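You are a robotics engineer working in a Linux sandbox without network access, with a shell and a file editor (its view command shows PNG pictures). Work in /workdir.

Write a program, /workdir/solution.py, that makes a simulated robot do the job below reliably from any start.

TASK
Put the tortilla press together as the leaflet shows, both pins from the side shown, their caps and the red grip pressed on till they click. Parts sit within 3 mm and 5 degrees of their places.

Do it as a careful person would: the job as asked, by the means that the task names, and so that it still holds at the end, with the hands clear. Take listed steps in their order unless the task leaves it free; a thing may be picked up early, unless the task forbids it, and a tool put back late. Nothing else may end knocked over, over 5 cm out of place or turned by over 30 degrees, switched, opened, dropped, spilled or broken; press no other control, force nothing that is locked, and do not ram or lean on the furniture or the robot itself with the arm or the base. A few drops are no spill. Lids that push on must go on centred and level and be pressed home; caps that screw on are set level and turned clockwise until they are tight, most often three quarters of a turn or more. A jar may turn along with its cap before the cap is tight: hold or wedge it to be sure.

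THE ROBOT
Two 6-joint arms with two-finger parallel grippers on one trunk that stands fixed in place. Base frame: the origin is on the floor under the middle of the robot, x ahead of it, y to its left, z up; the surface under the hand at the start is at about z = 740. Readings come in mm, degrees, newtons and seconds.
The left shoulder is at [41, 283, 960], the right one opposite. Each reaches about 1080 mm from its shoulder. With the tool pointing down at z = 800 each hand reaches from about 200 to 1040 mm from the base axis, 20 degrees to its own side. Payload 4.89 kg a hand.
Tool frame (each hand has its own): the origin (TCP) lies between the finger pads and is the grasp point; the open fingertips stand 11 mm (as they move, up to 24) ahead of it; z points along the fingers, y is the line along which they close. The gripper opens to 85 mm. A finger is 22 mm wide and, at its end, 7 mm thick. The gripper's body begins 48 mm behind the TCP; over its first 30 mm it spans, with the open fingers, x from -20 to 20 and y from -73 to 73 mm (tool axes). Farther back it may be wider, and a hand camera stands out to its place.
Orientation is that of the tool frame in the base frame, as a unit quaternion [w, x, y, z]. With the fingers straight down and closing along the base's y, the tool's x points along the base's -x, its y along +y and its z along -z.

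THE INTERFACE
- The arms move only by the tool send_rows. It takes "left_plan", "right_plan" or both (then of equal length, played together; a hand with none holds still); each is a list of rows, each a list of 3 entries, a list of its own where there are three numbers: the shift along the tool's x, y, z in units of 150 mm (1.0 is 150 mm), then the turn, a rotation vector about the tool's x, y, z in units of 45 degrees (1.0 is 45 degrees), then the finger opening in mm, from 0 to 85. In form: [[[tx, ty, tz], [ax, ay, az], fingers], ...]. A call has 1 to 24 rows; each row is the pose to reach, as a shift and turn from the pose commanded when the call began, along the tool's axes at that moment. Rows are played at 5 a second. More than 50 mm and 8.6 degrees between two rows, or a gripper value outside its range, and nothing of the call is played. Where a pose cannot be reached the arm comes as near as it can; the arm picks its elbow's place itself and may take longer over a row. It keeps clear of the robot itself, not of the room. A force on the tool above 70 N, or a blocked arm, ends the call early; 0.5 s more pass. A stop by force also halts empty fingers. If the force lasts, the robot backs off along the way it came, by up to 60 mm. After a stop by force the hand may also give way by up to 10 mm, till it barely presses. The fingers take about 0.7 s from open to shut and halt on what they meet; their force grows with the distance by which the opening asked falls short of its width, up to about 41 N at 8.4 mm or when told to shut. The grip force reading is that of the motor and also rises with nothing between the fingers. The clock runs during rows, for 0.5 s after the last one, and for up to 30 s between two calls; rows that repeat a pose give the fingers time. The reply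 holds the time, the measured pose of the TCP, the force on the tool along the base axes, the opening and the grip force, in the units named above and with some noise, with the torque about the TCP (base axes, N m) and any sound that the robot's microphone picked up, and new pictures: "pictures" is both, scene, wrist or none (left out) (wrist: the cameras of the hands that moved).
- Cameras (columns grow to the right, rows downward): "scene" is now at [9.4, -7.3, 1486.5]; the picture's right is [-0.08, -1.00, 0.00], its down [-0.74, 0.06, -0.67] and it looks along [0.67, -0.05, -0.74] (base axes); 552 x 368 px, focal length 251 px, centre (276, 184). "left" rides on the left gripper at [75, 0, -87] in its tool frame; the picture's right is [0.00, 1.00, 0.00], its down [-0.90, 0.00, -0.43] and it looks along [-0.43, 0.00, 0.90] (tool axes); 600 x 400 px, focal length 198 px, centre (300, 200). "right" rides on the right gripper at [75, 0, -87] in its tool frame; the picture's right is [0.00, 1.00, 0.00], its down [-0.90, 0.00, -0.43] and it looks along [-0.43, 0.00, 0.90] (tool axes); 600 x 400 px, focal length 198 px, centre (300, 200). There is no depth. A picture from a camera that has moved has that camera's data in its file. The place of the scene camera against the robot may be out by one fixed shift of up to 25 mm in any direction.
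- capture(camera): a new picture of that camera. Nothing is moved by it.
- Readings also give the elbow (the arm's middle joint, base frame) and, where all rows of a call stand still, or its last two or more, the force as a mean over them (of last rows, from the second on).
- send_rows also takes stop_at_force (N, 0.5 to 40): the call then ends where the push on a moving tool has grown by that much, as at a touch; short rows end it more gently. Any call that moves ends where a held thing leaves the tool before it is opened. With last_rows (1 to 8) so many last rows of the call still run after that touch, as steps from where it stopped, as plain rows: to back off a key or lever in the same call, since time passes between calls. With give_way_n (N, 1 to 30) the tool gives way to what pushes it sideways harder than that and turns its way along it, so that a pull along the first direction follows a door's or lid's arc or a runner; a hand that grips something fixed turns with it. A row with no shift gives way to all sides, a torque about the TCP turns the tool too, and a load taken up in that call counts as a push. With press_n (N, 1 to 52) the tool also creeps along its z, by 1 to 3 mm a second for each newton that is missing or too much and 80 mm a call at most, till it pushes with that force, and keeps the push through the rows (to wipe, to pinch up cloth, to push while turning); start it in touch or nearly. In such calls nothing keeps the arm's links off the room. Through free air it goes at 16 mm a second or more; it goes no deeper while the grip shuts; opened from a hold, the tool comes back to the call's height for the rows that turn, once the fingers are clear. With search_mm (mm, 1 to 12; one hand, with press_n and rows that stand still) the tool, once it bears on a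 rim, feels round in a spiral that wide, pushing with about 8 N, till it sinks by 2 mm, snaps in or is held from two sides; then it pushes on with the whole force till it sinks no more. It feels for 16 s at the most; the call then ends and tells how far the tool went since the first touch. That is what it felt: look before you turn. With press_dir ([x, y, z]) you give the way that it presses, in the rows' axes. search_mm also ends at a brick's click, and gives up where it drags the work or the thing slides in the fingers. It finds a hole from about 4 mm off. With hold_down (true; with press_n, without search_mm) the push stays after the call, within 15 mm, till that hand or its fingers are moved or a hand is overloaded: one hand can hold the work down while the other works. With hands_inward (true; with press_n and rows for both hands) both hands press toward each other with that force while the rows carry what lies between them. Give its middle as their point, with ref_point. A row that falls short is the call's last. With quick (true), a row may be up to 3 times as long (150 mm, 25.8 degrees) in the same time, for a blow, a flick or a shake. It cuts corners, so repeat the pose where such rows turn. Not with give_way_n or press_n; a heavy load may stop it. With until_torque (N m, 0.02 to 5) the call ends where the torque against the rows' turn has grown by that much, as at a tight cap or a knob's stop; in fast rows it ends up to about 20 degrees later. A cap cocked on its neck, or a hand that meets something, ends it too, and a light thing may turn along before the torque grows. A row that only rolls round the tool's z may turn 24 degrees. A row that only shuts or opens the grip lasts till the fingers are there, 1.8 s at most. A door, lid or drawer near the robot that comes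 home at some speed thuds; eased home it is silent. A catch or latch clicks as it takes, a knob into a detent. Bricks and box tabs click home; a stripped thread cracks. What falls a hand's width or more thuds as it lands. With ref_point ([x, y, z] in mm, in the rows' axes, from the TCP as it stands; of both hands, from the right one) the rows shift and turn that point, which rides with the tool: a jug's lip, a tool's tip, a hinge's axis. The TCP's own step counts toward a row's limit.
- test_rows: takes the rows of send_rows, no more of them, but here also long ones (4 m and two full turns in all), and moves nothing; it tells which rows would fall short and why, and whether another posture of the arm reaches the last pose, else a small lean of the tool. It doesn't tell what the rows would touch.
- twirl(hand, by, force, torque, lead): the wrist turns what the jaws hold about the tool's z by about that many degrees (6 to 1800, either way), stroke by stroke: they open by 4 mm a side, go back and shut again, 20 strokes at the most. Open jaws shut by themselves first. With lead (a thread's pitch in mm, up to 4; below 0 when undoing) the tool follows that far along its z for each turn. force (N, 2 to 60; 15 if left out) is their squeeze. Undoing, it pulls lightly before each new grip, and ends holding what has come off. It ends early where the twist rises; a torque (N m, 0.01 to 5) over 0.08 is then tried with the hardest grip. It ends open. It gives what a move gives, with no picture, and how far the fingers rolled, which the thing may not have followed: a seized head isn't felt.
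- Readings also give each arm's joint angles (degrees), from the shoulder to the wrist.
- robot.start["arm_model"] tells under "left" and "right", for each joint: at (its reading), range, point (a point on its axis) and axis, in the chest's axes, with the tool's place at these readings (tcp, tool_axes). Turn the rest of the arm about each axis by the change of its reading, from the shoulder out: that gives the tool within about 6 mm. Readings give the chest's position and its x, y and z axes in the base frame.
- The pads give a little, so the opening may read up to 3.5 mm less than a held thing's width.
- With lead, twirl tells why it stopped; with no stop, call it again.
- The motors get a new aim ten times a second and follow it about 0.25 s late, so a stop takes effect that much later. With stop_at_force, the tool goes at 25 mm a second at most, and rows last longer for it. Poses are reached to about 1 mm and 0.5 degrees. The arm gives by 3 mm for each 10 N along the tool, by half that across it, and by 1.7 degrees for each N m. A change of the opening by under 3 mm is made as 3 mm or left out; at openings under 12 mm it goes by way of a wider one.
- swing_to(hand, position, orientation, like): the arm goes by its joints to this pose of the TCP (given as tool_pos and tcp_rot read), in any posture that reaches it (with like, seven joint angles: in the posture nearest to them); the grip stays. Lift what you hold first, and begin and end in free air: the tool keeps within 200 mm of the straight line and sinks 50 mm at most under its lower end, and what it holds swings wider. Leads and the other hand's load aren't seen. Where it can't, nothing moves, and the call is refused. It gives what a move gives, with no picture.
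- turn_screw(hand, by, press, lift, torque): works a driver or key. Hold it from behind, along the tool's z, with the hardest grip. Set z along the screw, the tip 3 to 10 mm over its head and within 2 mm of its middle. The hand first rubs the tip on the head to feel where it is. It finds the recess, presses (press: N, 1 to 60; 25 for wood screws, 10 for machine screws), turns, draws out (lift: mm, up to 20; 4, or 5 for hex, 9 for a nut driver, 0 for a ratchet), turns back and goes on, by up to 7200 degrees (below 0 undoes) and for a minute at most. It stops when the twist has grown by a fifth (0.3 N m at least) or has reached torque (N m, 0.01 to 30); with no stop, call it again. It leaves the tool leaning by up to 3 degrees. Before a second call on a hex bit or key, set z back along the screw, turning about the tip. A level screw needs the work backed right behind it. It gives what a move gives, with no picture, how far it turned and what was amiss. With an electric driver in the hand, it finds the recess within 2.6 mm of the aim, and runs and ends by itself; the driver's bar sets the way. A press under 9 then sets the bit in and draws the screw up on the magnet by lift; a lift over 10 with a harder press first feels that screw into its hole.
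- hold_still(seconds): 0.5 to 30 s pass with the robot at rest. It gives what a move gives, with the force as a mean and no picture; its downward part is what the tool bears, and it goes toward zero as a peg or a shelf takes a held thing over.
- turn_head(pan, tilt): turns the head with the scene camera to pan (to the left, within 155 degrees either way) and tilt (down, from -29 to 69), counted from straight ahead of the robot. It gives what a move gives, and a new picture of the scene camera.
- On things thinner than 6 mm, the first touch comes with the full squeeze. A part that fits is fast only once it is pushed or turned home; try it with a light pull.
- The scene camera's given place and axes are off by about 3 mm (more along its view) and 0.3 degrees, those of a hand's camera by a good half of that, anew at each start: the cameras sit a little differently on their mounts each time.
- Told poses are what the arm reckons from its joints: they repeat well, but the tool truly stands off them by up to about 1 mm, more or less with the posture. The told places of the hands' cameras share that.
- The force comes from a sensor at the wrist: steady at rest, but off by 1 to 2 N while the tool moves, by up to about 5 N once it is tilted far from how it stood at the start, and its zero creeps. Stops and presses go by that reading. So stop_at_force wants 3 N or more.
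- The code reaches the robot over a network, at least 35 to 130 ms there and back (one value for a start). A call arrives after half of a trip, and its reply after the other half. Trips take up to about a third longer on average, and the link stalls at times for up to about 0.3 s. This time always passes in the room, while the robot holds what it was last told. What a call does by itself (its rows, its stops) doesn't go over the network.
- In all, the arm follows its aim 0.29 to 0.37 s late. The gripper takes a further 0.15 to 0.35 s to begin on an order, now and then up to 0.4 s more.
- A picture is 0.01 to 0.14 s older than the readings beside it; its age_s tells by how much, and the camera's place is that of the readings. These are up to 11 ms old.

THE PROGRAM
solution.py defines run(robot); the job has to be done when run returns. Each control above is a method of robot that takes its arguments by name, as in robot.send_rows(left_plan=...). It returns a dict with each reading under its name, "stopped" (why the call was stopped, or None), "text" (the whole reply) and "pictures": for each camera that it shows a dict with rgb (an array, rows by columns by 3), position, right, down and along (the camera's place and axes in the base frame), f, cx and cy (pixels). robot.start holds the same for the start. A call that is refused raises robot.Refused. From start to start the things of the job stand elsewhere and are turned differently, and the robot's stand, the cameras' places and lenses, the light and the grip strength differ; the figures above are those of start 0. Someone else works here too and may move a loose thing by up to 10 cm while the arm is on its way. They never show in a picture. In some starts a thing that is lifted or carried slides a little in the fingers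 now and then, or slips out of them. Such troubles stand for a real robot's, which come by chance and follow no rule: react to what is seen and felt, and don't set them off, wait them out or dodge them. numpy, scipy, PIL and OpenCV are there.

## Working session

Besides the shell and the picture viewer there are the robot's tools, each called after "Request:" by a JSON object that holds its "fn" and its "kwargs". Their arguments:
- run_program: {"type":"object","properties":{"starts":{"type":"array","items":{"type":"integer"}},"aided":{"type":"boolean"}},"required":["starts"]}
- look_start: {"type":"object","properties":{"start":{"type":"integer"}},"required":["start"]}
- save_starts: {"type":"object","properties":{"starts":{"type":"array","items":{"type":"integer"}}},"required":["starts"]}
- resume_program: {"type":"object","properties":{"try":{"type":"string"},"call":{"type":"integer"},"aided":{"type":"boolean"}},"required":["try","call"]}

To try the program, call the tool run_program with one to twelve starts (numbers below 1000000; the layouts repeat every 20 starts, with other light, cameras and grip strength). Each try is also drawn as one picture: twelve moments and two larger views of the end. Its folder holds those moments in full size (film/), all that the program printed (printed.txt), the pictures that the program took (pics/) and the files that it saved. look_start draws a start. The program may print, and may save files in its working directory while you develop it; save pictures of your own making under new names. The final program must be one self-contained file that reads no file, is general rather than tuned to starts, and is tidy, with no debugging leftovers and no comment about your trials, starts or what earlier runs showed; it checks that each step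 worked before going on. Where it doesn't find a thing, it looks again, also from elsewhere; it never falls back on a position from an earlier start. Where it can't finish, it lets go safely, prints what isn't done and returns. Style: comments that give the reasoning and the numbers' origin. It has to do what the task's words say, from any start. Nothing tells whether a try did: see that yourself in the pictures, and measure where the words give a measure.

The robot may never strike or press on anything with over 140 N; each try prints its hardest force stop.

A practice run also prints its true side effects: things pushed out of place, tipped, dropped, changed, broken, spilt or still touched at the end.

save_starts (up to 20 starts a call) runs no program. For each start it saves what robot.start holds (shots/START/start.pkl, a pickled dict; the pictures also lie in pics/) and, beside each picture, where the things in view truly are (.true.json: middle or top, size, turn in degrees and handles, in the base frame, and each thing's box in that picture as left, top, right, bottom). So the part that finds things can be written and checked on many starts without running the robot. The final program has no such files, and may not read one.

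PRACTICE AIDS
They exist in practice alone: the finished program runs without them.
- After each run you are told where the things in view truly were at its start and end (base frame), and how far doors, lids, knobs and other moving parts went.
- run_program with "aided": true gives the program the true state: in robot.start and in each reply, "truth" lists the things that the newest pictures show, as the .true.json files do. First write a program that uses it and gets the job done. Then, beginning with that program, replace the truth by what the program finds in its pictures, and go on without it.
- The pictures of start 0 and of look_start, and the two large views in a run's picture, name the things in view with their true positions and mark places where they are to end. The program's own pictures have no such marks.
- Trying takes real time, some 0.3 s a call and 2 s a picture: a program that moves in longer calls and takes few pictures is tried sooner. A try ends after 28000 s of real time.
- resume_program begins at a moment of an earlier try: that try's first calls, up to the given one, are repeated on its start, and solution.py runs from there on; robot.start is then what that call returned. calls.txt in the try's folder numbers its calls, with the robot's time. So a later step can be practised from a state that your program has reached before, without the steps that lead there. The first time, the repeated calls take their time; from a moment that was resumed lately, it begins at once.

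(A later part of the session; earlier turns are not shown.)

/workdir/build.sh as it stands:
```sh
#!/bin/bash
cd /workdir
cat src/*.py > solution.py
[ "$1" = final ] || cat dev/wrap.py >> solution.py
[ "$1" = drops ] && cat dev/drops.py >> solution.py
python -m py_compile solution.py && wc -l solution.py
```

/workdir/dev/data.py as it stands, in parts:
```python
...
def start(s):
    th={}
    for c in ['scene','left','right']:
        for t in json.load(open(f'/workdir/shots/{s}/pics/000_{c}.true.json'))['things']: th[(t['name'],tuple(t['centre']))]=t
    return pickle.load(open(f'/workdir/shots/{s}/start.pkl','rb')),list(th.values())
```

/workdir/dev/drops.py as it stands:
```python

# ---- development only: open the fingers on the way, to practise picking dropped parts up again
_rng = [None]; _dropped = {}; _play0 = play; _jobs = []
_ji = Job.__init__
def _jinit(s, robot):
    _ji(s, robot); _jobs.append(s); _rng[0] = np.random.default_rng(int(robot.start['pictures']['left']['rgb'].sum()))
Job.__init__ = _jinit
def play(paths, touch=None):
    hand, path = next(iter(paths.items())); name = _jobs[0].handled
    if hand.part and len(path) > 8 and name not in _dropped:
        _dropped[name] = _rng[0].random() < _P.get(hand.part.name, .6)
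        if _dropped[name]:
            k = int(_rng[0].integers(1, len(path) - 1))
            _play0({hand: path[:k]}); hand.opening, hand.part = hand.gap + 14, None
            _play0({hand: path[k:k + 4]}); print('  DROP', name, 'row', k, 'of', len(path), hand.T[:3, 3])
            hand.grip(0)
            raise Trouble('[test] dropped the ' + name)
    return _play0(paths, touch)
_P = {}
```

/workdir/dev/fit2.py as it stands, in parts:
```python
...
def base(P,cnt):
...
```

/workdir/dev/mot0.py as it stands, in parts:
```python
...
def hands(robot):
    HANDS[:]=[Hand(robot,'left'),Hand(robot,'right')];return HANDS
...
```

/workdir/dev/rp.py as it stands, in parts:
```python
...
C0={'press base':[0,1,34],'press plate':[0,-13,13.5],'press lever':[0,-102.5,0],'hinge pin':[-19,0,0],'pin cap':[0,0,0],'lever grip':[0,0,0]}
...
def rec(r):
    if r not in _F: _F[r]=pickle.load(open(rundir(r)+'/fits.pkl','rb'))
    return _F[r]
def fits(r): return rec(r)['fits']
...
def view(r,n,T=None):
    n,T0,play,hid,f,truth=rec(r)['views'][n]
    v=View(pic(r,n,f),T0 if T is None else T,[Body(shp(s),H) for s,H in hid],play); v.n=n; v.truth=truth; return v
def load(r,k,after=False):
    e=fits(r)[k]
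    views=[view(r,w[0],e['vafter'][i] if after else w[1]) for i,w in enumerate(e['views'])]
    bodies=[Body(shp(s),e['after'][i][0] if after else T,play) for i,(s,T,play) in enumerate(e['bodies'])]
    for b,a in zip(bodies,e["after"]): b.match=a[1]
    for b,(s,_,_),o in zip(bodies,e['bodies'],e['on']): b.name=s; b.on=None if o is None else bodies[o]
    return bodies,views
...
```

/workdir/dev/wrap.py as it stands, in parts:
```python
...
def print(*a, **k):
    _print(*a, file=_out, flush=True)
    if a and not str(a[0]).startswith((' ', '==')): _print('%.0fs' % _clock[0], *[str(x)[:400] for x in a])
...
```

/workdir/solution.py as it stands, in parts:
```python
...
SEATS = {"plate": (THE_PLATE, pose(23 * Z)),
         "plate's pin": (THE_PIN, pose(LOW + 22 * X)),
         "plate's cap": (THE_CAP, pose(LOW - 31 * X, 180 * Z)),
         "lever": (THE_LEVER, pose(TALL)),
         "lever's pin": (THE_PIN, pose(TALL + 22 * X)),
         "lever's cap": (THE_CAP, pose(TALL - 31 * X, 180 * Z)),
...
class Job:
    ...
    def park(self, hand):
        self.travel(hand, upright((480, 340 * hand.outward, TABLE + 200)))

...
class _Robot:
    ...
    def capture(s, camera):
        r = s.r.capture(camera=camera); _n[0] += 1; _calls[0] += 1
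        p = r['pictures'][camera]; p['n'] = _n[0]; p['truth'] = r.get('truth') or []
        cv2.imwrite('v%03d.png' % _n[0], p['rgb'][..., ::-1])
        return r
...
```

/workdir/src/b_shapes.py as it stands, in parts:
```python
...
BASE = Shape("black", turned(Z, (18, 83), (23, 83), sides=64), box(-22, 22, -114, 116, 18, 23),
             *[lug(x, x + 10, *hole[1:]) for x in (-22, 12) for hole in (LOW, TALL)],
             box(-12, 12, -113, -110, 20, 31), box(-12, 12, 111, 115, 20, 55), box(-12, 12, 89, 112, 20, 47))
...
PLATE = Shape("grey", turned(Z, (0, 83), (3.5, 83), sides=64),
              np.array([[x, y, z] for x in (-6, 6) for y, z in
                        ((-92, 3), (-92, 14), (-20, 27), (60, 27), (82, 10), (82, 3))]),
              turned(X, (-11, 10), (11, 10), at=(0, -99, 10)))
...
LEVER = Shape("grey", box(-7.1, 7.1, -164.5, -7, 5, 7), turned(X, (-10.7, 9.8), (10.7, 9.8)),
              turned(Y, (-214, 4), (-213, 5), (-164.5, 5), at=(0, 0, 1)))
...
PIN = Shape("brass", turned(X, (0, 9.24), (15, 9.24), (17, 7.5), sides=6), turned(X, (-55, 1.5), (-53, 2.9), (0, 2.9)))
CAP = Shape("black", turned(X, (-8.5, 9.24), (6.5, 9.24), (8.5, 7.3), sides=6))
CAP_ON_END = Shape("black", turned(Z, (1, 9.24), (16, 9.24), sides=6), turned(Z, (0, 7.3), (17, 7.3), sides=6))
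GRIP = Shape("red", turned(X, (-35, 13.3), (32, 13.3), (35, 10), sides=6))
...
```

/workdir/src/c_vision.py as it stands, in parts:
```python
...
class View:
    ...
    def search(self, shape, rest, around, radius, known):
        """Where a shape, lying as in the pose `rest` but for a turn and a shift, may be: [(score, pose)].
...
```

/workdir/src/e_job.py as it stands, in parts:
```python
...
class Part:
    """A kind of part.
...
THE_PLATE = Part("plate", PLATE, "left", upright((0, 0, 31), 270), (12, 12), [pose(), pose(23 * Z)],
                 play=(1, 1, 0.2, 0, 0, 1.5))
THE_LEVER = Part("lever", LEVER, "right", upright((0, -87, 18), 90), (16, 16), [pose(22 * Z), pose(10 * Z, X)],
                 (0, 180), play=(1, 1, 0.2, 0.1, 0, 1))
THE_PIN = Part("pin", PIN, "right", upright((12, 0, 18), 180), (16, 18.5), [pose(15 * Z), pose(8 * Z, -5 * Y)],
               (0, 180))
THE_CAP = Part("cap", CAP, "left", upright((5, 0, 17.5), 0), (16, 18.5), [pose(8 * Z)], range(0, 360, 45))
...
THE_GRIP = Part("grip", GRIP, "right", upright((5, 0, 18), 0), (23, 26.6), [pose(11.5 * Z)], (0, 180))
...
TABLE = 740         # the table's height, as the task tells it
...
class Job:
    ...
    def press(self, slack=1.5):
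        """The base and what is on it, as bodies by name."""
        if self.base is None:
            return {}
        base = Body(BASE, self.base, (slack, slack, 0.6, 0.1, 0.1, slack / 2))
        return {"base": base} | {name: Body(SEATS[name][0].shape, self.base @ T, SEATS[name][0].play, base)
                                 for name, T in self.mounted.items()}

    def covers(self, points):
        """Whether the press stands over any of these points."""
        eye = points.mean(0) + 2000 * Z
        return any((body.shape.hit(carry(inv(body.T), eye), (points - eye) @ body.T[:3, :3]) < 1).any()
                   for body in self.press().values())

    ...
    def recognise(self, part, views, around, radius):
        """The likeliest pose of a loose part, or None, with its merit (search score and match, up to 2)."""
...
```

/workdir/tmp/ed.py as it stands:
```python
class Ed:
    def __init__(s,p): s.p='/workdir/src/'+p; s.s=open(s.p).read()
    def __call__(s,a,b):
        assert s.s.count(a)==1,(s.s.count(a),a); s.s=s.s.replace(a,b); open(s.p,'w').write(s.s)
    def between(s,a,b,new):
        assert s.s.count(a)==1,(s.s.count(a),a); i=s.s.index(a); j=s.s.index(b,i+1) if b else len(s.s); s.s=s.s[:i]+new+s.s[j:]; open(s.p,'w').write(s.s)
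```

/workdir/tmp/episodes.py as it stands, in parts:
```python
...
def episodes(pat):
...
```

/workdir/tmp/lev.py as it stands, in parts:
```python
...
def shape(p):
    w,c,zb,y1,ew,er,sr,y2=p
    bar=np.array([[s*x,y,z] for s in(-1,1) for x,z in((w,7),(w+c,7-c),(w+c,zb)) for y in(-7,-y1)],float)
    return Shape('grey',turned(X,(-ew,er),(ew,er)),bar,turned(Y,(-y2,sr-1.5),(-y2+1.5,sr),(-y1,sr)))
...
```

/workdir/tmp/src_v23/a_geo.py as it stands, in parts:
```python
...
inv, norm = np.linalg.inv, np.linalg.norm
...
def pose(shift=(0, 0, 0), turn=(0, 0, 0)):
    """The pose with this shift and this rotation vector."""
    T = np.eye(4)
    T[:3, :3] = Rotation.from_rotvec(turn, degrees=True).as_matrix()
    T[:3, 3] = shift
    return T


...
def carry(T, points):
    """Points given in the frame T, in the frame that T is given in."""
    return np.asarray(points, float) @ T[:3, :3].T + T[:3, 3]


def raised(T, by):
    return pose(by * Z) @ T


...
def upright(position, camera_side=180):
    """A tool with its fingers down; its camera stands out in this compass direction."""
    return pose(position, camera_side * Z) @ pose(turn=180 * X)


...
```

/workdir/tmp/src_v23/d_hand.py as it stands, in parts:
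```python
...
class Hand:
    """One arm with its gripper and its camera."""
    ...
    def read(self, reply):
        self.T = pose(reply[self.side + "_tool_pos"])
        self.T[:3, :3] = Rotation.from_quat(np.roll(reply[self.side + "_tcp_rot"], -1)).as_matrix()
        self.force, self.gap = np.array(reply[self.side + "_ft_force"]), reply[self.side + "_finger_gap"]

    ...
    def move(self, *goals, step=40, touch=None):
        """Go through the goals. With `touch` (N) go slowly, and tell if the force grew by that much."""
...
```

View /workdir/tmp/a.png

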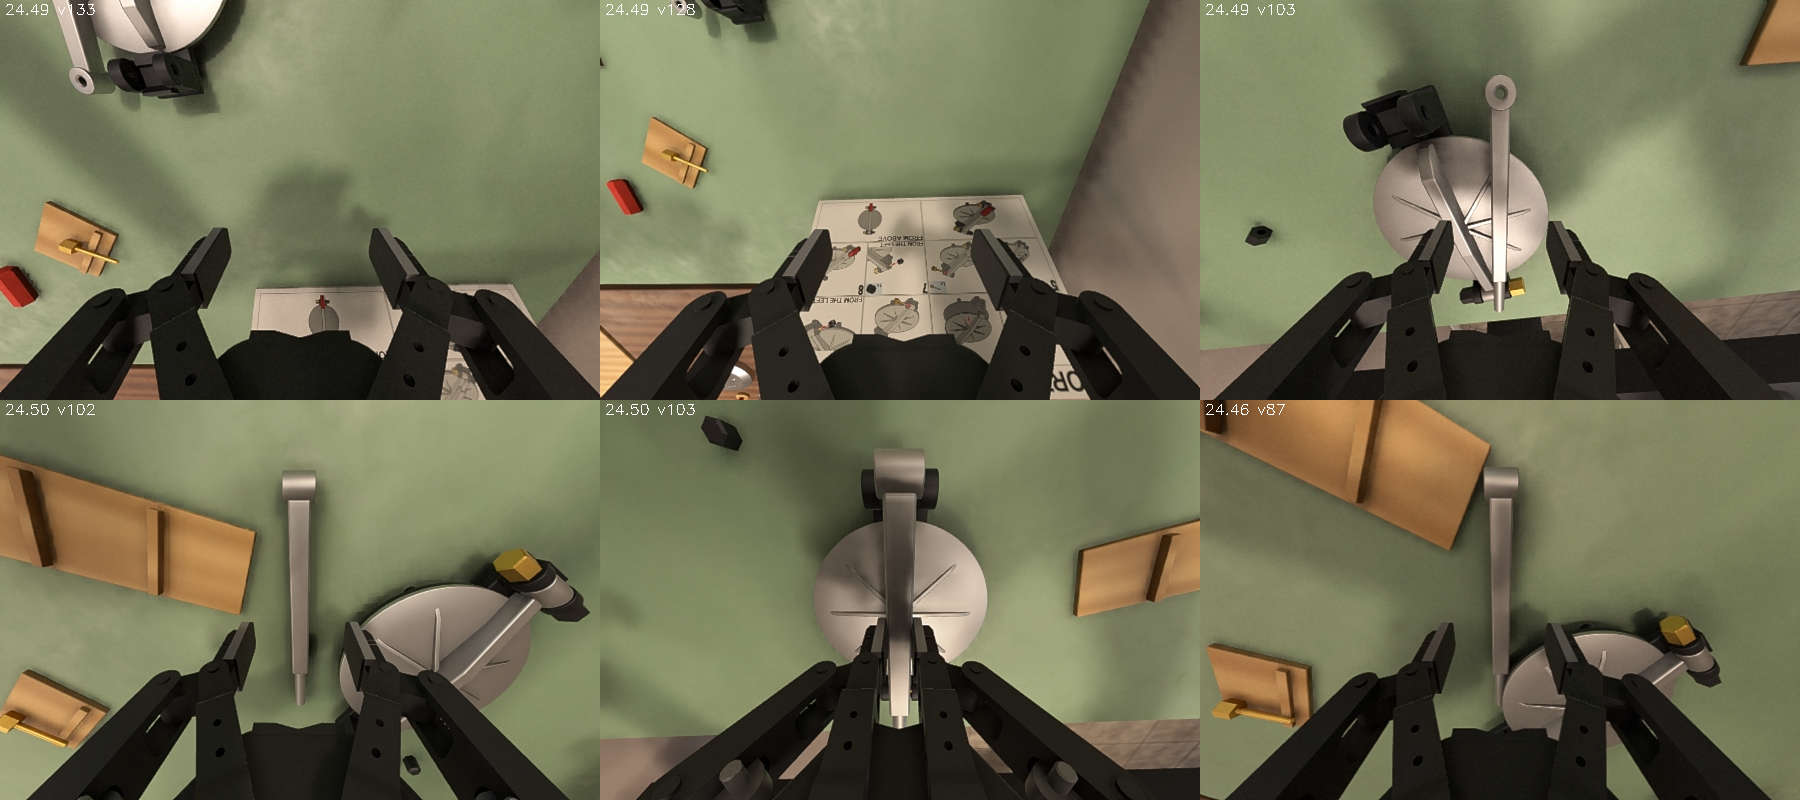

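```bash
cd /workdir && cat > tmp/moved.py <<'E'
import pickle,sys,numpy as np,re
r,s=sys.argv[1].split('.'); d='/workdir/runs/%03d_start%s'%(int(r),s)
V=pickle.load(open(d+'/fits.pkl','rb'))['views']; last=None
for n in sorted(k for k in V if k):
    ts=[t for t in V[n][5] if t['name']==sys.argv[2]]
    if ts:
        c=[(t['centre'],t['yaw']) for t in ts]
        if last is None or np.abs(np.array(c[0][0])-last[0][0]).max()>1.5: print(n,c)
        last=c
E
python tmp/moved.py 24.46 'narrow drying board'; python tmp/moved.py 24.45 'narrow drying board'; grep -n "DROP\|slipped" runs/024_start45/log.txt | head; grep -B6 "slipped" runs/024_start45/log.txt | cut -c1-120;  grep -B6 "DROP lever" runs/024_start46/log.txt | cut -c1-120
cat > tmp/respot.py <<'E'
exec(open("/workdir/tmp/episodes.py").read().split("if __name__")[0])
import types
P={'plate':THE_PLATE,'lever':THE_LEVER,'pin':THE_PIN,'cap':THE_CAP,'grip':THE_GRIP};N={'plate':'press plate','lever':'press lever','pin':'hinge pin','cap':'pin cap','grip':'lever grip'}
Tr=collections.defaultdict(list);Fa=collections.defaultdict(list)
for d in sorted(glob.glob('/workdir/runs/%s_*'%sys.argv[1])):
    r='%d.%s'%(int(d.split('/')[-1][:3]),d.split('start')[1]); blks=open(d+'/log.txt').read().split('\n== ')
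    V=rec(r)['views']; ov=[n for n in V if n and V[n][1][2,3]>1100]
    for a,b in zip(blks,blks[1:]):
        m=re.findall(r'fit (\d+) inspect \[(\d+)',a); k=re.search(r'recognise \[\d+\] \S+ (\w+)',b)
        if not m or not k or k[1] not in sys.argv[2]: continue
        kind=k[1]; bs,_=load(r,int(m[-1][0]),True); known=[x for x in bs if x.match>(.6 if x.name=='press plate' else .3)]
        job=Job.__new__(Job); job.press=lambda:dict(enumerate(known)); job.overview=[]; job.visited=[]; job.lost=set()
        job.hands={s:types.SimpleNamespace(shoulder=np.array([60,420*o]),outward=o) for s,o in(('left',1),('right',-1))}
        for h in job.hands.values(): h.arm=types.MethodType(Hand.arm,h)
        tb=fb=0; where=None
        ns=[n for n in ov if n<int(m[-1][1])][-6:]; truth=[t for n in ns for t in V[n][5] if t['name']==N[kind]]
        for n in ns:
            v=view(r,n); me,T=job.recognise(P[kind],[v],v.T[:3,3]+130*X,330)
            if T is None: continue
            c=carry(T,C0[N[kind]])
            if truth and min(norm(c[:2]-t['centre'][:2]) for t in truth)<45: tb=max(tb,me)
            elif me>fb: fb=me; where=(r,n,c.round())
        Tr[kind].append(tb); Fa[kind].append((round(fb,2),where))
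for k in Tr:
    print(k,len(Tr[k]),'true low',np.sort(Tr[k])[:14]); f=sorted(Fa[k],key=lambda f:-f[0]); print('  false',[x[0] for x in f[:14]]); print('  ',[x[1] for x in f[:7] if x[1]])
E
python - <<'E'
exec(open('/workdir/tmp/ed.py').read())
e=Ed('c_vision.py')
e('''            scores.append(cv2.matchTemplate(own, inside - ring, cv2.TM_CCORR))
            if shape.colour != "grey":
                scores[-1] -= cv2.matchTemplate(paper, ring, cv2.TM_CCORR) / 2
''','''            scores.append(cv2.matchTemplate(own, inside - ring, cv2.TM_CCORR)
                          - cv2.matchTemplate(paper, ring, cv2.TM_CCORR))
''')
E
(timeout 550 python tmp/respot.py 024 lever,plate,grip > tmp/o1.txt 2>&1 & timeout 550 python tmp/respot.py 024 pin,cap > tmp/o2.txt 2>&1; wait; cat tmp/o1.txt tmp/o2.txt | sed 's/np.float64//g; s/array//g')
```

```text
1 [([490.0, -288.0, 747.0], -72.0)]
88 [([502.0, -326.0, 747.0], -68.0)]
1 [([503.0, -351.0, 747.0], -115.0)]
88 [([497.0, -354.0, 747.0], -115.0)]
40:  DROP plate row 12 of 16 [535.9 -26.1 834.2]
69:  DROP plate's pin row 10 of 17 [ 456.5 -148.3  854.2]
124:Looking again: the lever slipped out of the fingers.
207:  DROP grip row 10 of 21 [468.  -93.  854.9]
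  recognise [55] 0.84 lever 0.00 e [349.9 348.5   0. ] -151.8 t90
  recognise [75, 74] 1.56 lever 0.00 e [-0.3  0.1  0.1] 0.3 t90
  refine 884 [75, 74, 76] lever 0.80 e [-0.9 -1.   0.4] 0.4 t90 [80 59 46 28] slant 0
  fit 888 find [76] lever 0.88 e [-1.1 -1.   0.4] 0.5 t90
   605s #319 play r [ 512.4 -330.8  780.3] F [-1.   0.2  0.1] gap 32.0  
   608s #321 play r [ 515.2 -306.7  854.5] F [-0.3 -0.5 -0.3] gap 0.0 stopped in row 6 (right hand): the held thing left
Looking again: the lever slipped out of the fingers.
  recognise [55] 0.70 lever 0.00 e [422.7 346.2  -0. ] -100.6 t90
  recognise [75, 74] 1.60 lever 0.00 e [ 0.2 -0.5  0.1] -0.6 t90
  refine 910 [75, 74, 76] lever 0.82 e [ 0.2 -1.1  0.4] -0.7 t90 [81 55 27 17] slant 0
  fit 914 find [76] lever 0.81 e [-0.2 -1.2  0.4] -0.9 t90
   603s #319 play r [ 483.9 -267.1  780.9] F [ 0.4  0.2 -0.1] gap 32.0  
   612s #322 play r [505.2 -67.8 854. ] F [ 0.5  0.3 -0.3] gap 30.0  ['heard: thud']
  DROP lever row 19 of 36 [505.2 -67.8 854. ]
plate 21 true low [0.   0.97 1.03 1.1  1.16 1.16 1.2  1.71 1.73 1.76 1.76 1.76 1.78 1.78]
  false [0, 0, 0, 0, 0, 0, 0, 0, 0, 0, 0, 0, 0, 0]
   []
lever 29 true low [0.87 0.88 0.88 0.9  0.92 0.92 1.04 1.4  1.43 1.44 1.44 1.45 1.46 1.46]
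  false [(0.98), (0.72), (0.71), (0.66), 0, 0, 0, 0, 0, 0, 0, 0, 0, 0]
   [('24.45', 77, ([829., 204., 762.])), ('24.44', 50, ([245., 112., 748.])), ('24.48', 66, ([ 522., -148.,  762.])), ('24.45', 50, ([255.,  46., 748.]))]
grip 16 true low [1.75 1.76 1.77 1.78 1.78 1.78 1.79 1.79 1.79 1.79 1.79 1.79 1.81 1.82]
  false [0, 0, 0, 0, 0, 0, 0, 0, 0, 0, 0, 0, 0, 0]
   []
pin 34 true low [1.1  1.1  1.13 1.21 1.25 1.26 1.26 1.27 1.27 1.29 1.3  1.31 1.32 1.33]
  false [(0.93), (0.89), (0.85), (0.82), (0.76), (0.67), (0.67), 0, 0, 0, 0, 0, 0, 0]
   [('24.50', 92, ([ 543., -144.,  747.])), ('24.50', 39, ([ 542., -131.,  755.])), ('24.46', 35, ([ 727., -150.,  755.])), ('24.51', 23, ([ 492., -138.,  755.])), ('24.51', 90, ([ 800., -121.,  755.])), ('24.42', 86, ([837., -42., 746.])), ('24.45', 52, ([ 880., -125.,  746.]))]
cap 34 true low [1.35 1.38 1.4  1.43 1.46 1.48 1.52 1.52 1.53 1.54 1.55 1.55 1.56 1.56]
  false [(1.13), (0.94), (0.91), (0.88), (0.79), (0.76), (0.76), (0.76), (0.72), (0.71), (0.7), (0.7), (0.7), (0.68)]
   [('24.42', 85, ([447.,  13., 748.])), ('24.42', 113, ([ 438., -591.,  748.])), ('24.43', 109, ([626.,  15., 748.])), ('24.46', 80, ([585.,   9., 748.])), ('24.42', 131, ([643., 116., 748.])), ('24.44', 71, ([ 255., -185.,  748.])), ('24.49', 76, ([645.,  48., 748.]))]
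```

```bash
cd /workdir && cat > /tmp/e5.py <<'E'
exec(open('/workdir/tmp/ed.py').read())
e=Ed('e_job.py')
e.between('class Part:','''

# With the TCP 18''','''class Part:
    """A kind of part.

    axis:   its length, in its frame; the six-sided parts lie along x.
    grasp:  the tool's pose on it; `side` tells the hand, and `widths` the least and most finger gap on it.
    rests:  how it may lie, over the table and but for a turn about the vertical.
    turns:  the turns about the vertical that a rough look can't tell apart.
    play:   how far it may shift and turn on its seat.
    """

    def __init__(self, name, shape, axis, side, grasp, widths, rests, turns=(0, 180), play=(2, 1, 0.6, 15, 1.5, 1.5)):
        self.name, self.shape, self.axis, self.side, self.grasp = name, shape, axis, side, grasp
        self.widths, self.rests, self.turns, self.play = widths, rests, turns, play
        self.six_sided = axis is X
        self.middle = (shape.pieces[0].min(0) + shape.pieces[0].max(0)) / 2
        self.ends = axis * (shape.corners.min(0), shape.corners.max(0))
''')
e.between('THE_BASE = Part','''
# In the leaflet's order''','''THE_BASE = Part("base", BASE, Y, None, None, (44, 44), [pose()])
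THE_PLATE = Part("plate", PLATE, Y, "left", upright((0, 0, 31), 270), (12, 12), [pose(), pose(23 * Z)],
                 turns=(0,), play=(1, 1, 0.2, 0, 0, 1.5))
THE_LEVER = Part("lever", LEVER, Y, "right", upright((0, -87, 18), 90), (14, 16), [pose(22 * Z), pose(10 * Z, X)],
                 play=(1, 1, 0.2, 0.1, 0, 1))
THE_PIN = Part("pin", PIN, X, "right", upright((12, 0, 18), 180), (16, 18.5), [pose(15 * Z), pose(8 * Z, -5 * Y)])
THE_CAP = Part("cap", CAP, X, "left", upright((5, 0, 17.5), 0), (16, 18.5), [pose(8 * Z)], range(0, 360, 45))
THE_CAP_ON_END = Part("cap", CAP_ON_END, Z, "left", upright((0, -5, 26), 270), (16, 18.5), [pose()], (0, 20, 40))
THE_GRIP = Part("grip", GRIP, X, "right", upright((5, 0, 18), 0), (23, 26.6), [pose(11.5 * Z)])
''')
e.between('''        if T[2, 3] < TABLE + 20 and self.covers(carry(raised''','''        # The lever's bar is 16''','''        # An end that has slid under the disc (radius 83, 18 mm up) is drawn out first, no farther than need be.
        low = [p * (1, 1, 0) for p in carry(T, part.shape.corners) - self.base[:3, 3] if p[2] < 18]
        if low and norm(inmost := min(low, key=norm)) < 83:
            hand.move(pose(inmost * (88 / norm(inmost) - 1)) @ hand.aim, step=5)
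''')
E
python /tmp/e5.py; cat tmp/exp.py; grep -n "DROP lever" -A1 runs/024_start41/log.txt runs/024_start49/log.txt; grep -n "thud\|^39[0-9]\|^38[0-9]" runs/024_start41/calls.txt | cut -c1-150 | tail -22;  sed -n 372,384p runs/024_start49/calls.txt | cut -c1-150
```

```text
def _run(robot):
    robot.start['pictures'].setdefault('right', robot.start['pictures']['left'])
    job = Job(robot); h = job.left
    print('start', h.T[:3,3], heading(h.T), robot.start['left_joint angles'], h.gap)
    for dz in (15, 15, 10):
        h.opening = 34.5
        goal = raised(h.aim, -dz)
        t = twist(inv(h.aim) @ goal)
        rows = [[list(t[:3]/150), list(t[3:]/45), 34.5]]*2
        print('test', robot.r.test_rows(left_plan=rows)['text'][:380])
        r = robot.r.send_rows(left_plan=rows); h.read(r); h.aim = goal
        print('miss', twist(inv(goal) @ h.T), r['left_joint angles'], r['stopped'], r['clock'])
        print('text', [l for l in r['text'].split('\n') if not l.startswith(('left_','right_','chest','head'))])
runs/024_start41/log.txt:151:  DROP lever row 9 of 40 [ 552.4 -244.1  855. ]
runs/024_start41/log.txt-152-Looking again: [test] dropped the lever.
--
runs/024_start49/log.txt:146:  DROP lever row 36 of 40 [549.5 -10.7 841.8]
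runs/024_start49/log.txt-147-Looking again: [test] dropped the lever.
380:380 777.8 s send_rows
381:381 780.4 s send_rows
382:382 782.0 s send_rows
383:383 784.2 s send_rows
384:384 785.4 s send_rows
385:385 786.5 s send_rows
386:386 789.1 s send_rows
387:387 790.3 s send_rows
388:388 792.8 s send_rows
389:389 795.4 s send_rows
390:390 795.5 s capture
391:391 795.7 s capture
392:392 798.1 s send_rows
393:393 800.5 s send_rows
394:394 800.6 s capture
395:395 800.7 s capture
396:396 803.1 s send_rows
397:397 805.5 s send_rows
398:398 805.6 s capture
399:399 805.7 s capture
372 707.7 s send_rows
373 709.8 s send_rows
374 715.2 s send_rows
375 718.3 s send_rows
376 719.7 s send_rows
377 721.7 s send_rows
378 722.8 s send_rows
379 723.8 s send_rows
380 729.2 s send_rows
381 730.9 s send_rows
382 731.9 s send_rows
383 734.4 s send_rows
384 736.8 s send_rows
```

```bash
cd /workdir && cat > dev/resume.py <<'E'

# ---- development only: take up a try in which the first _DONE parts are on and the next was dropped
_ji2 = Job.__init__
def _jinit2(s, robot):
    p = robot.start['pictures']
    for side in ('left', 'right'):
        p[side] = robot.capture(camera=side)['pictures'][side]
    _ji2(s, robot); names = list(SEATS)
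    s.mounted = {n: SEATS[n][1] for n in names[:_DONE]}; s.fast = set(names[:3 * (_DONE // 3)]); s.placed = True
    s.tries[names[_DONE]] = 1
    for h in s.hands.values(): s.park(h)
Job.__init__ = _jinit2
E
./build.sh && cat dev/resume.py >> solution.py && echo "_DONE = 3" >> solution.py
```

```text
1222 solution.py
```

Request:
{"fn": "resume_program", "kwargs": {"try": "024_start41", "call": 387, "aided": true}}

```text
start 41: the program ran to its end; ended at 1357 s after 278 calls; force stops 0; side effects: none; picture: runs/025_start41/film.png
truly, at the start (base frame, mm): press base middle [578.0, -109.0, 774.0], turned 90.0 degrees; press plate middle [689.0, 187.0, 753.0], turned 62.0 degrees; press lever middle [551.0, -355.0, 762.0], turned -10.0 degrees; hinge pin middle [668.0, -315.0, 755.0], turned -102.0 degrees; hinge pin middle [717.0, -325.0, 755.0], turned -102.0 degrees; lever grip middle [832.0, -324.0, 752.0], turned 160.0 degrees; pin cap middle [574.0, 347.0, 748.0], turned 92.0 degrees; pin cap middle [745.0, 343.0, 748.0], turned 53.0 degrees; narrow drying board middle [549.0, -363.0, 747.0], turned -100.0 degrees; pin rest middle [692.0, -320.0, 746.0], turned -102.0 degrees; instruction leaflet middle [958.0, 266.0, 873.0], turned -89.0 degrees
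truly, at the end (base frame, mm): press base middle [536.0, -25.0, 774.0], turned -85.0 degrees; press plate middle [522.0, -26.0, 776.0], turned -85.0 degrees; press lever middle [535.0, -26.0, 797.0], turned -85.0 degrees; hinge pin middle [437.0, -36.0, 772.0], turned 5.0 degrees; hinge pin middle [636.0, -18.0, 797.0], turned -174.0 degrees; lever grip middle [437.0, -35.0, 797.0], turned -17.0 degrees; pin cap middle [433.0, -3.0, 772.0], turned -172.0 degrees; pin cap middle [633.0, 15.0, 797.0], turned -175.0 degrees; narrow drying board middle [547.0, -363.0, 747.0], turned -99.0 degrees; pin rest middle [692.0, -320.0, 746.0], turned -102.0 degrees
822s Looking again: no plate is in sight.
848s Looking again: no plate is in sight.
1085s Looking again: the fingers met something at the cap.
1357s The press is put together.
```

```bash
cd /workdir && cut -c1-200 runs/025_start41/log.txt | grep -v "  off" | head -75
```

```text
  mount left 0.92 [ 71.5   0.7 -85.2]
  mount right 0.61 [ 73.2   0.2 -85.4]
  mount right 0.67 [ 73.2   0.3 -85.4]
  mount right 0.56 [ 73.4   0.3 -85.6]
Looking again: no plate is in sight.
Looking again: no plate is in sight.
  recognise [21] 0.99 plate 0.00 e [20.1 11.4  0.4] -128.7 t0
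  recognise [22] 1.02 plate 0.00 e [20.4 12.1  0.5] -124.7 t0
  fit 40 inspect [25, 26] base 0.57 e [-0.1 -0.   0.1] 0.0 t0 | plate 0.91 e [-0.3 -0.2  0.6] 0.3 t0 | pin 0.77 e [ 0.2 -0.6  1.1] -90.0 t90 | cap 0.77 e [ 0.4 -0.3  1.2] -95.2 t90
== ('lay_in', 'lever') 887s #61 cpu 9
  recognise [19] 1.19 lever 0.00 e [14.8 15.3 13. ] -89.5 t91
  recognise [20] 1.42 lever 0.00 e [ 3.9 -0.5 -0.7] -90.3 t91
  recognise [21] 1.24 lever 0.00 e [18.2 15.1 13. ] -89.3 t91
  recognise [22] 1.38 lever 0.00 e [-2.2 -1.2 13. ] -90.6 t91
  recognise [25, 26] 1.03 lever 0.00 e [34.9  4.3 -1. ] -90.2 t91
  recognise [28, 27] 1.27 lever 0.00 e [ 0.5 -0.4  1.6] -90.5 t91
  refine 206 [28, 27] lever 0.68 e [ 0.5 -0.2 -0.2] -90.6 t91 [34 33 36 15  0] slant 1
  refine 297 [28, 27, 29] lever 0.67 e [ 0.  -0.3 -0.3] -90.4 t91 [41 32 67 48 73] slant 1
  fit 304 find [29] lever 0.71 e [-0.4 -0.2 -0.4] -90.3 t91
   921s #70 close_on r [ 557.4 -172.9  766.7] F [-1.4  0.8  0.7] gap 31.9  
   923s #71 close_on r [ 557.4 -172.9  766.7] F [-1.6  0.9  3.2] gap 13.9  
   933s #74 hand_over l [527.4  12.8 953.1] F [-0.8  1.6  0.5] gap 36.0  
   936s #75 hand_over l [527.4  12.9 953.5] F [-0.6  0.8  1.9] gap 15.9  
   938s #76 hand_over r [577.1 -12.3 952.3] F [-1.6  1.9  0.5] gap 36.0  
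  fit 306 sight [30] lever 0.82 e [-0.5  0.2  1.4] -0.2 t90 | base 0.60 e [-0.6 -0.   0. ] -0.0 t0 | plate 0.95 e [-1.7 -0.2  0.5] 0.3 t0 | pin 0.00 e [-0.3 -0.6  1. ] -90.0 t90 | cap 0.00 e [-0.1 -0.
  slid [-50.4  -0.2   0.5   0.    0.    0.1] gap 15.9
   954s #83 lay_in l [598.7 -19.8 816.3] F [-0.5  0.5 -0.1] gap 15.9 TOUCH 
   956s #84 let_go l [598.7 -19.8 816.3] F [ 0.2  0.  -0.8] gap 28.1  
  fit 307 inspect [31, 32] base 0.58 e [1.1 0.3 0.6] 0.0 t0 | plate 0.94 e [1.  0.1 1.1] 0.3 t0 | pin 0.79 e [ 1.2 -0.3  1.6] -90.0 t90 | cap 0.87 e [1.2 0.3 1.6] -95.1 t90 | lever 0.75 e [1.7 0.9 0.6
== ('slide_on', "lever's pin") 971s #91 cpu 30
  recognise [20] 0.67 pin 0.00 e [ 5.9 -5.1 -8.6] 163.8 t90
  recognise [22] 1.35 pin 0.00 e [ 1.4 -3.9  0. ] -2.9 t90
  recognise [24] 1.46 pin 0.00 e [-0.9 -4.8 -8.7] -2.9 t90
  recognise [34, 33] 1.35 pin 0.00 e [ 1.  -1.1 -0. ] -3.1 t90
  refine 408 [34, 33, 35] pin 0.74 e [ 0.6 -1.1  0.1] -3.3 t90 [73 29 45 16] slant 0
  fit 412 find [35] pin 0.79 e [ 0.5 -1.2  0.1] -3.2 t90
   991s #100 close_on r [ 711.1 -356.4  773. ] F [-1.2 -0.4  0.1] gap 34.5  
   993s #101 close_on r [ 711.1 -356.4  773. ] F [-1.6 -0.2  0.1] gap 18.3  
  fit 414 sight [36, 37] pin 0.90 e [ 1.2 -0.4 -0.4] 110.0 t90 | base 0.52 e [ 1.4  1.1 -0.2] -0.0 t0 | plate 0.78 e [0.6 0.6 0.3] 0.2 t0 | pin 0.94 e [1.6 1.  0.7] -89.9 t90 | cap 0.96 e [1.7 1.5 0.7
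  slid [ 0.3  0.3 -0.3  0.2 -0.3  0.1] gap 18.3
  feel ....................... 0(2 2 1)  short 0.6 aside [ 0.1 -0.6 -0.1]
   1048s #132 let_go r [639.9 -49.1 814.9] F [-1.5  0.   0.1] gap 30.4  
  fit 415 inspect [38, 39] base 0.58 e [1.2 0.2 0.4] 0.0 t0 | plate 0.92 e [ 1.1 -0.1  0.9] 0.2 t0 | pin 0.88 e [ 1.3 -0.4  1.4] -89.9 t90 | cap 0.94 e [1.3 0.2 1.4] -94.1 t90 | lever 0.75 e [1.9 0.  
== ('slide_on', "lever's cap") 1060s #138 cpu 37
  recognise [19] 1.34 cap 0.00 e [-1.  -0.3  0. ] -79.8 t90
  recognise [21] 0.68 cap 0.00 e [192.9   8.7 -24. ] 21.6 t90
  recognise [23] 1.40 cap 0.00 e [-0.3 -0.4  0. ] -92.2 t90
  recognise [41, 40] 1.35 cap 0.00 e [-0.6 -0.8 -0. ] -90.8 t90
  refine 584 [41, 40, 42] cap 0.81 e [-0.7 -0.7  0. ] -91.0 t90 [80 51 68 52] slant 0
  refine 588 [41, 40, 42]  [43 48 46] slant 0
  fit 591 find [42] cap 0.70 e [-0.8 -0.7  0. ] -91.0 t90
   1085s #147 close_on l [849.1 235.  786.6] F [-0.1 -0.5 -0.9] gap 34.5 TOUCH 
Looking again: the fingers met something at the cap.
  fit 592 inspect [49, 50] base 0.51 e [-0.  -0.1 -0.3] 0.1 t0 | plate 0.93 e [-0.1 -0.3  0.2] 0.3 t0 | pin 0.72 e [ 0.1 -0.9  0.7] -89.5 t90 | cap 0.87 e [ 0.1 -0.4  0.7] -94.0 t90 | lever 0.80 e [ 0
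== ('slide_on', "lever's cap") 1118s #168 cpu 44
  recognise [43] 1.01 cap 0.00 e [ 1.1 -0.7  0. ] -67.4 t90
  recognise [45] 0.86 cap 0.00 e [-0.1 -0.6  0. ] -95.2 t90
  recognise [46] 0.85 cap 0.00 e [220.2   4.3 -24. ] -159.9 t90
  recognise [47] 1.08 cap 0.00 e [-0.1 -0.4  0. ] -84.4 t90
  recognise [49, 50] 0.00 
  recognise [52, 51] 1.41 cap 0.00 e [-0.5 -0.7 -0. ] -90.3 t90
  refine 915 [52, 51] cap 0.93 e [-0.5 -0.7 -0. ] -88.9 t90 [92 92 92 90 35] slant 0
  refine 976 [52, 51, 53] cap 0.83 e [-0.5 -0.7  0. ] -90.4 t90 [83 53 71 54 83] slant 0
  refine 985 [52, 51, 53]  [44 48 46] slant 0
  fit 988 find [53] cap 0.70 e [-0.5 -0.8  0. ] -90.4 t90
   1151s #177 close_on l [848.7 235.  765.6] F [-1.   1.  -1.3] gap 34.8  
   1153s #178 close_on l [848.8 235.  765.7] F [-0.1  1.  -0.7] gap 18.3  
   1160s #180 touch_with r [641.1 -79.1 804. ] F [-1.2 -2.2  0.2] gap 0.0  
  fit 990 sight [54, 55] cap 0.95 e [-0.3 -1.2 -0.6] -90.1 t90 | base 0.34 e [-0.7 -1.4 -0. ] -0.3 t0 | plate 0.76 e [-1.7 -1.5  0.6] -0.1 t0 | pin 0.86 e [-0.5 -2.1  0.8] -89.9 t90 | cap 0.87 e [-0.9
  slid [-0.9 -0.1  0.5 -0.1 -0.   0. ] gap 18.3
  feel ...... 0(3 0 -1)  short 1.1 aside [-0.3  1.   0.4]
   1179s #192 let_go l [632.6  20.2 815.3] F [ 0.2  0.6 -1.4] gap 29.9  
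  fit 991 inspect [56, 57] base 0.54 e [-0.   0.  -0.2] 0.1 t0 | plate 0.94 e [-0.2 -0.1  0.3] -0.0 t0 | pin 0.73 e [-1.2 -0.9  0.9] -89.3 t90 | cap 0.91 e [ 0.  -0.3  0.8] -92.8 t90 | lever 0.79 e [-
== ('press_home', "lever's cap") 1192s #198 cpu 61
   1201s #200 touch_with l [629.3  48.1 804.2] F [-1.3  1.7  0.1] gap 0.0  
```

View /workdir/runs/025_start41/film.png

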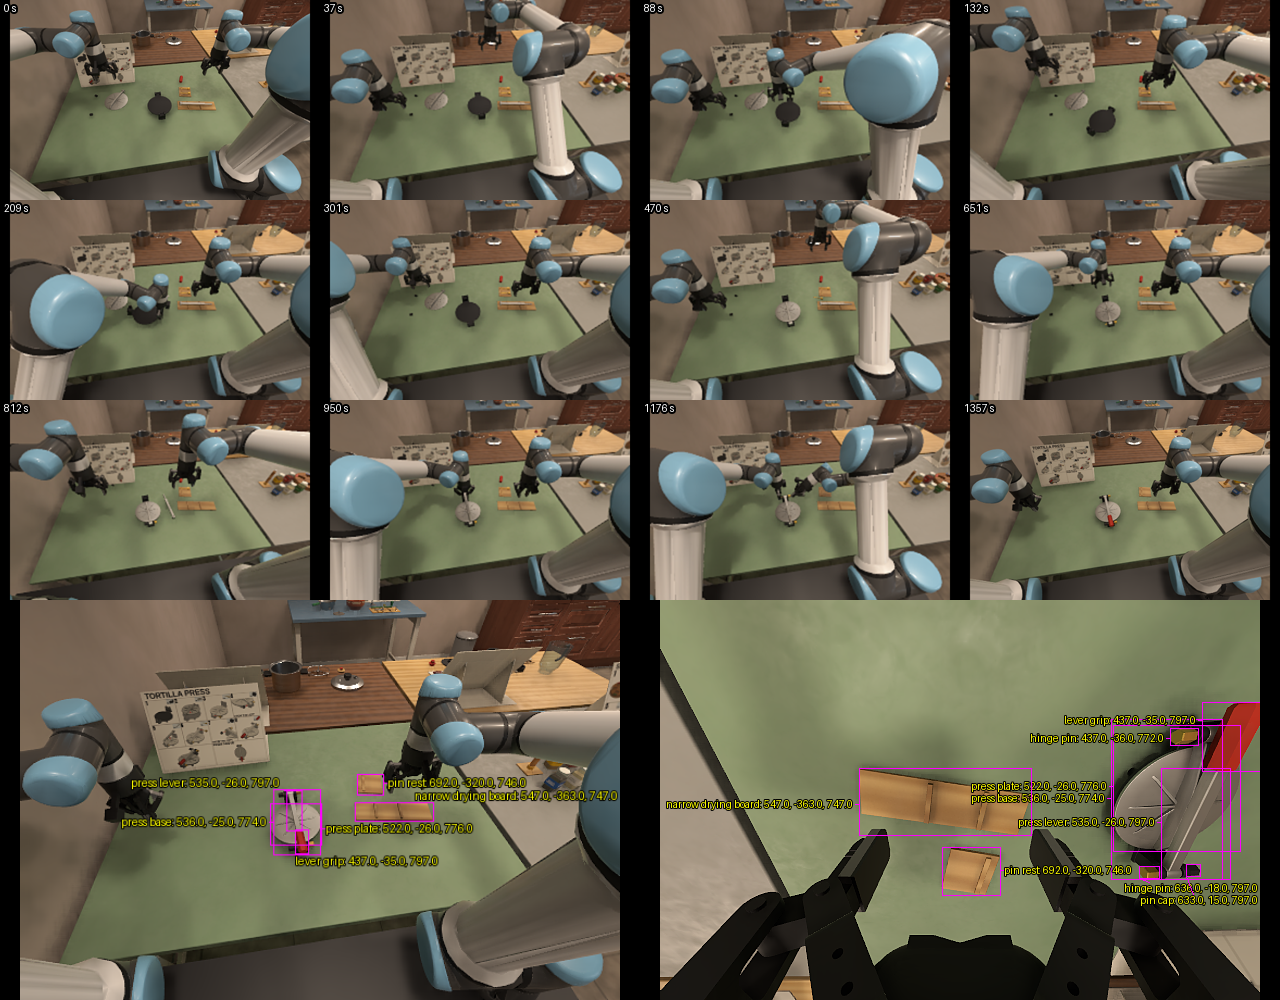

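```bash
cd /workdir && python - <<'E'
exec(open('/workdir/tmp/ed.py').read())
e=Ed('e_job.py')
e('''        guesses, found = [], [(0, None)]
        for lift in (0, 15, 30, 45) if part in self.lost and len(views) > 1 else (0,):
            rest = raised(part.rests[0], TABLE + lift)
            guesses += views[0].search(part.shape, rest, around, radius, self.press().values())
''','''        guesses, found = [], [(0, None)]
        lifts = (15, 30, 45) if part in self.lost and len(views) > 1 else ()
        for rest in part.rests + [raised(part.rests[0], lift) for lift in lifts]:
            guesses += views[0].search(part.shape, raised(rest, TABLE), around, radius, self.press().values())
''')
E
sed -n "/DROP plate's pin/,/slide_on', \"plate's cap/p" runs/024_start43/log.txt | grep -v "  off\|inspect" | cut -c1-170; echo; sed -n "/slipped/,/slide_on', \"lever's cap/p" runs/024_start45/log.txt | grep -v "  off\|inspect" | cut -c1-170 | tail -42
```

```text
  DROP plate's pin row 4 of 18 [ 686.3 -241.4  854.1]
Looking again: [test] dropped the plate's pin.
== ('slide_on', "plate's pin") 281s #158 cpu 16
  recognise [37] 0.75 pin 0.00 e [-6.9  2.4  5. ] 101.5 t103
  recognise [39] 0.75 pin 0.00 e [ 7.7 -3.4 -8.7] 3.6 t90
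  recognise [41] 0.83 pin 0.00 e [ 0.7 -1.4 -0. ] 8.0 t90
  recognise [42, 43] 0.00 
  recognise [45, 44] 1.19 pin 0.00 e [ 0.1 -0.2 -0. ] 7.8 t90
  refine 368 [45, 44] pin 0.67 e [ 0.1 -0.2 -0. ] 7.8 t90 [66 66 19 14 19] slant 0
  refine 459 [45, 44, 46] pin 0.68 e [-0.3 -0.5  0.1] 7.4 t90 [68 29 45 14 66] slant 0
  fit 466 find [46] pin 0.78 e [-0.4 -0.6  0.1] 7.2 t90
   308s #167 play r [ 817.8 -306.3  785.4] F [-0.3  2.   1.2] gap 34.8 TOUCH 
Looking again: the fingers met something at the pin.
== ('lay_in', 'plate') 339s #188 cpu 29
   349s #191 play l [536.8  -3.2 793.7] F [ 0.2  0.4 -0.1] gap 27.9  
  fit 471 sight [55] plate 0.85 e [0.8 0.7 0.3] -0.1 t0 | base 0.86 e [ 0.7  0.6 -0.3] -0.0 t0
  slid [-1.3  0.1  0.1 -0.   0.5  0.2] gap 12.0
   355s #196 play l [536.1  -2.7 794.4] F [ 0.1  0.2 -4. ] gap 12.0 TOUCH 
== ('slide_on', "plate's pin") 364s #203 cpu 29
  recognise [50] 0.62 pin 0.00 e [0.9 0.2 0. ] 8.5 t90
  recognise [52] 0.68 pin 0.00 e [ 2.9 -3.1 -8.6] 6.1 t90
  recognise [56, 57] 0.00 
  recognise [59, 58] 1.21 pin 0.00 e [ 0.3  0.1 -0. ] 7.7 t90
  refine 653 [59, 58] pin 0.69 e [ 0.8 -0.3  0. ] 6.4 t90 [67 66 21 16 20] slant 0
  refine 744 [59, 58, 60] pin 0.68 e [-0.2 -0.1  0.2] 7.5 t90 [68 28 45 11 70] slant 0
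  fit 751 find [60] pin 0.73 e [-0.4 -0.2  0.2] 7.3 t90
   393s #212 play r [ 818.3 -305.5  785.3] F [0.3 1.  1.5] gap 34.8 TOUCH 
Looking again: the fingers met something at the pin.
== ('slide_on', "plate's pin") 423s #233 cpu 43
  recognise [62] 1.11 pin 0.00 e [-7.   1.5  9. ] 4.7 t95
  recognise [64] 1.18 pin 0.00 e [-3.9  1.8  9. ] 2.5 t95
  recognise [66] 1.35 pin 0.00 e [0.8 1.  0.3] -0.7 t95
  recognise [67, 68] 0.00 
  recognise [70, 69] 1.48 pin 0.00 e [-0.   0.2  0.3] -0.7 t95
  refine 923 [70, 69] pin 0.95 e [-0.   0.1  0.4] -0.7 t95 [67 67 67 67 11] slant 5
  refine 1014 [70, 69, 71] pin 0.92 e [-0.4 -0.1  0.7] -0.6 t95 [59 17 92 30 92] slant 5
  fit 1021 find [71] pin 0.92 e [-0.8 -0.1  0.7] -0.5 t95
   447s #242 play r [ 770.6 -282.2  767.4] F [-0.7  0.7  0.7] gap 34.4  
  fit 1023 sight [72, 73] pin 0.89 e [-0.3 -0.2 -0.7] -17.7 t91 | base 0.50 e [-1.2 -0.7 -0.5] 0.3 t0 | plate 0.66 e [-0.2 -1.1  0.1] -0.2 t0
  slid [ 0.6  0.2  0.5  0.1 -1.4 -0.3] gap 18.4
  feel  short 0.6 aside [ 0.6 -0.7 -0.7]
== ('slide_on', "plate's cap") 515s #281 cpu 54

  recognise [77] 1.06 lever 0.00 e [299.3 539.3   4. ] -24.5 t95
  recognise [78] 1.16 lever 0.00 e [ 6.1 -6.2 -9.8] -0.8 t95
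  recognise [79] 0.87 lever 0.00 e [320.6 540.5  -9.8] -24.0 t95
  recognise [80] 1.17 lever 0.00 e [ 0.  -3.9 -9.8] 1.1 t95
  recognise [81] 0.87 lever 0.00 e [323.8 463.3   4. ] 155.1 t95
  recognise [82] 0.83 lever 0.00 e [325.9 338.1   4. ] 155.1 t95
  recognise [83, 84] 0.00 
  recognise [86, 85] 1.59 lever 0.00 e [ 0.5 -0.6 -2.8] 0.3 t95
  refine 998 [86, 85] lever 0.82 e [ 0.6 -0.9 -2.9] 0.4 t95 [62 61 61 54  0] slant 5
  refine 1089 [86, 85, 87] lever 0.77 e [ 0.4 -1.6 -1.5] 0.6 t95 [51 38 44 29 77] slant 5
  fit 1096 find [87] lever 0.75 e [ 0.1 -2.  -1.5] 0.6 t95
   667s #351 play r [ 524.  -325.1  777. ] F [-0.6 -0.9  2.9] gap 32.3  
  fit 1102 sight [88] lever 0.58 e [-0.5 -0.1 -0.1] 0.6 t91 | base 0.59 e [-0.4 -0.7 -0.3] 0.3 t0 | plate 0.97 e [-1.4  0.1  0.2] -0.0 t0 | pin 0.00 e [-1.3 -0.7  0.7] 83
  slid [ 1.7  0.1  0.5 -0.   0.8 -0.2] gap 16.0
   680s #357 play r [547.2 -23.8 834.9] F [-0.5  0.  -1.5] gap 16.0 TOUCH 
  fit 1108 sight [89] lever 0.66 e [-1.3 -0.5 -0.3] 0.1 t91 | base 0.59 e [-0.5 -0.4 -0.2] 0.3 t0 | plate 0.96 e [-1.5  0.4  0.3] 0.0 t0 | pin 0.00 e [-1.4 -0.4  0.8] 83.
  slid [ 0.9  0.2  0.  -0.   2.6 -0.3] gap 16.0
   685s #361 play r [547.6 -24.3 814.8] F [-1.1  0.   0.6] gap 16.0 TOUCH 
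== ('slide_on', "lever's pin") 697s #368 cpu 74
  recognise [78] 1.10 pin 0.00 e [-5.5 -3.5  9. ] 1.5 t95
  recognise [80] 0.67 pin 0.00 e [ 0.4 -5.2  9. ] 3.7 t95
  recognise [90, 91] 1.07 pin 0.00 e [ 0.5 -0.1  0.2] -0.3 t95
  recognise [93, 92] 1.41 pin 0.00 e [-0.1 -0.3  0.3] 0.1 t95
  refine 1266 [93, 92] pin 0.82 e [-0.2 -0.3  0.3] 0.1 t95 [43 43 42 43 13] slant 5
Looking again: the pin lies too near the press.
  work place [520  30 740] from [536.2 -25.7 740. ] -84.75797015435711
   752s #397 play r [636.9 -16.5 796.8] F [-0.8 -0.3  0.5] gap 66.4  
   770s #408 play r [622.8  32.6 796.9] F [-0.2  0.5  0. ] gap 66.4  
== ('slide_on', "lever's pin") 808s #434 cpu 89
  recognise [106] 1.03 pin 0.00 e [1.9 1.3 0.4] -0.3 t95
  recognise [107] 0.72 pin 0.00 e [-1.4  0.5  0.2] -0.9 t95
  recognise [108] 0.81 pin 0.00 e [3.8 4.  0.2] -1.3 t95
  recognise [112, 113] 1.06 pin 0.00 e [ 1.1 -0.4  0.2] -0.7 t95
  recognise [115, 114] 1.45 pin 0.00 e [-0.4 -0.4  0.2] 0.3 t95
  refine 1525 [115, 114] pin 0.84 e [-0.4 -0.4  0.3] 0.3 t95 [43 43 40 33 15] slant 5
  refine 1616 [115, 114, 116] pin 0.89 e [ 0.2 -0.4  0.3] 0.2 t95 [60 18 88 30 89] slant 5
  fit 1623 find [116] pin 0.96 e [ 0.3 -0.5  0.3] 0.3 t95
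   831s #443 play r [ 541.5 -122.7  766.7] F [ 0.   0.2 -0.4] gap 34.4  
  fit 1625 sight [117, 118] pin 0.91 e [ 1.  -1.4 -1.1] 56.7 t90 | base 0.46 e [ 0.2 -0.9 -1. ] 0.2 t0 | plate 0.80 e [-0.9 -0.6 -0.4] 0.6 t0 | pin 0.96 e [-0.4 -1.1 -1. 
  slid [-0.4  0.1  0.7 -0.  -0.3 -0.1] gap 18.4
  feel  short 0.5 aside [ 0.  -0.5  0.1]
== ('slide_on', "lever's cap") 896s #481 cpu 102
```

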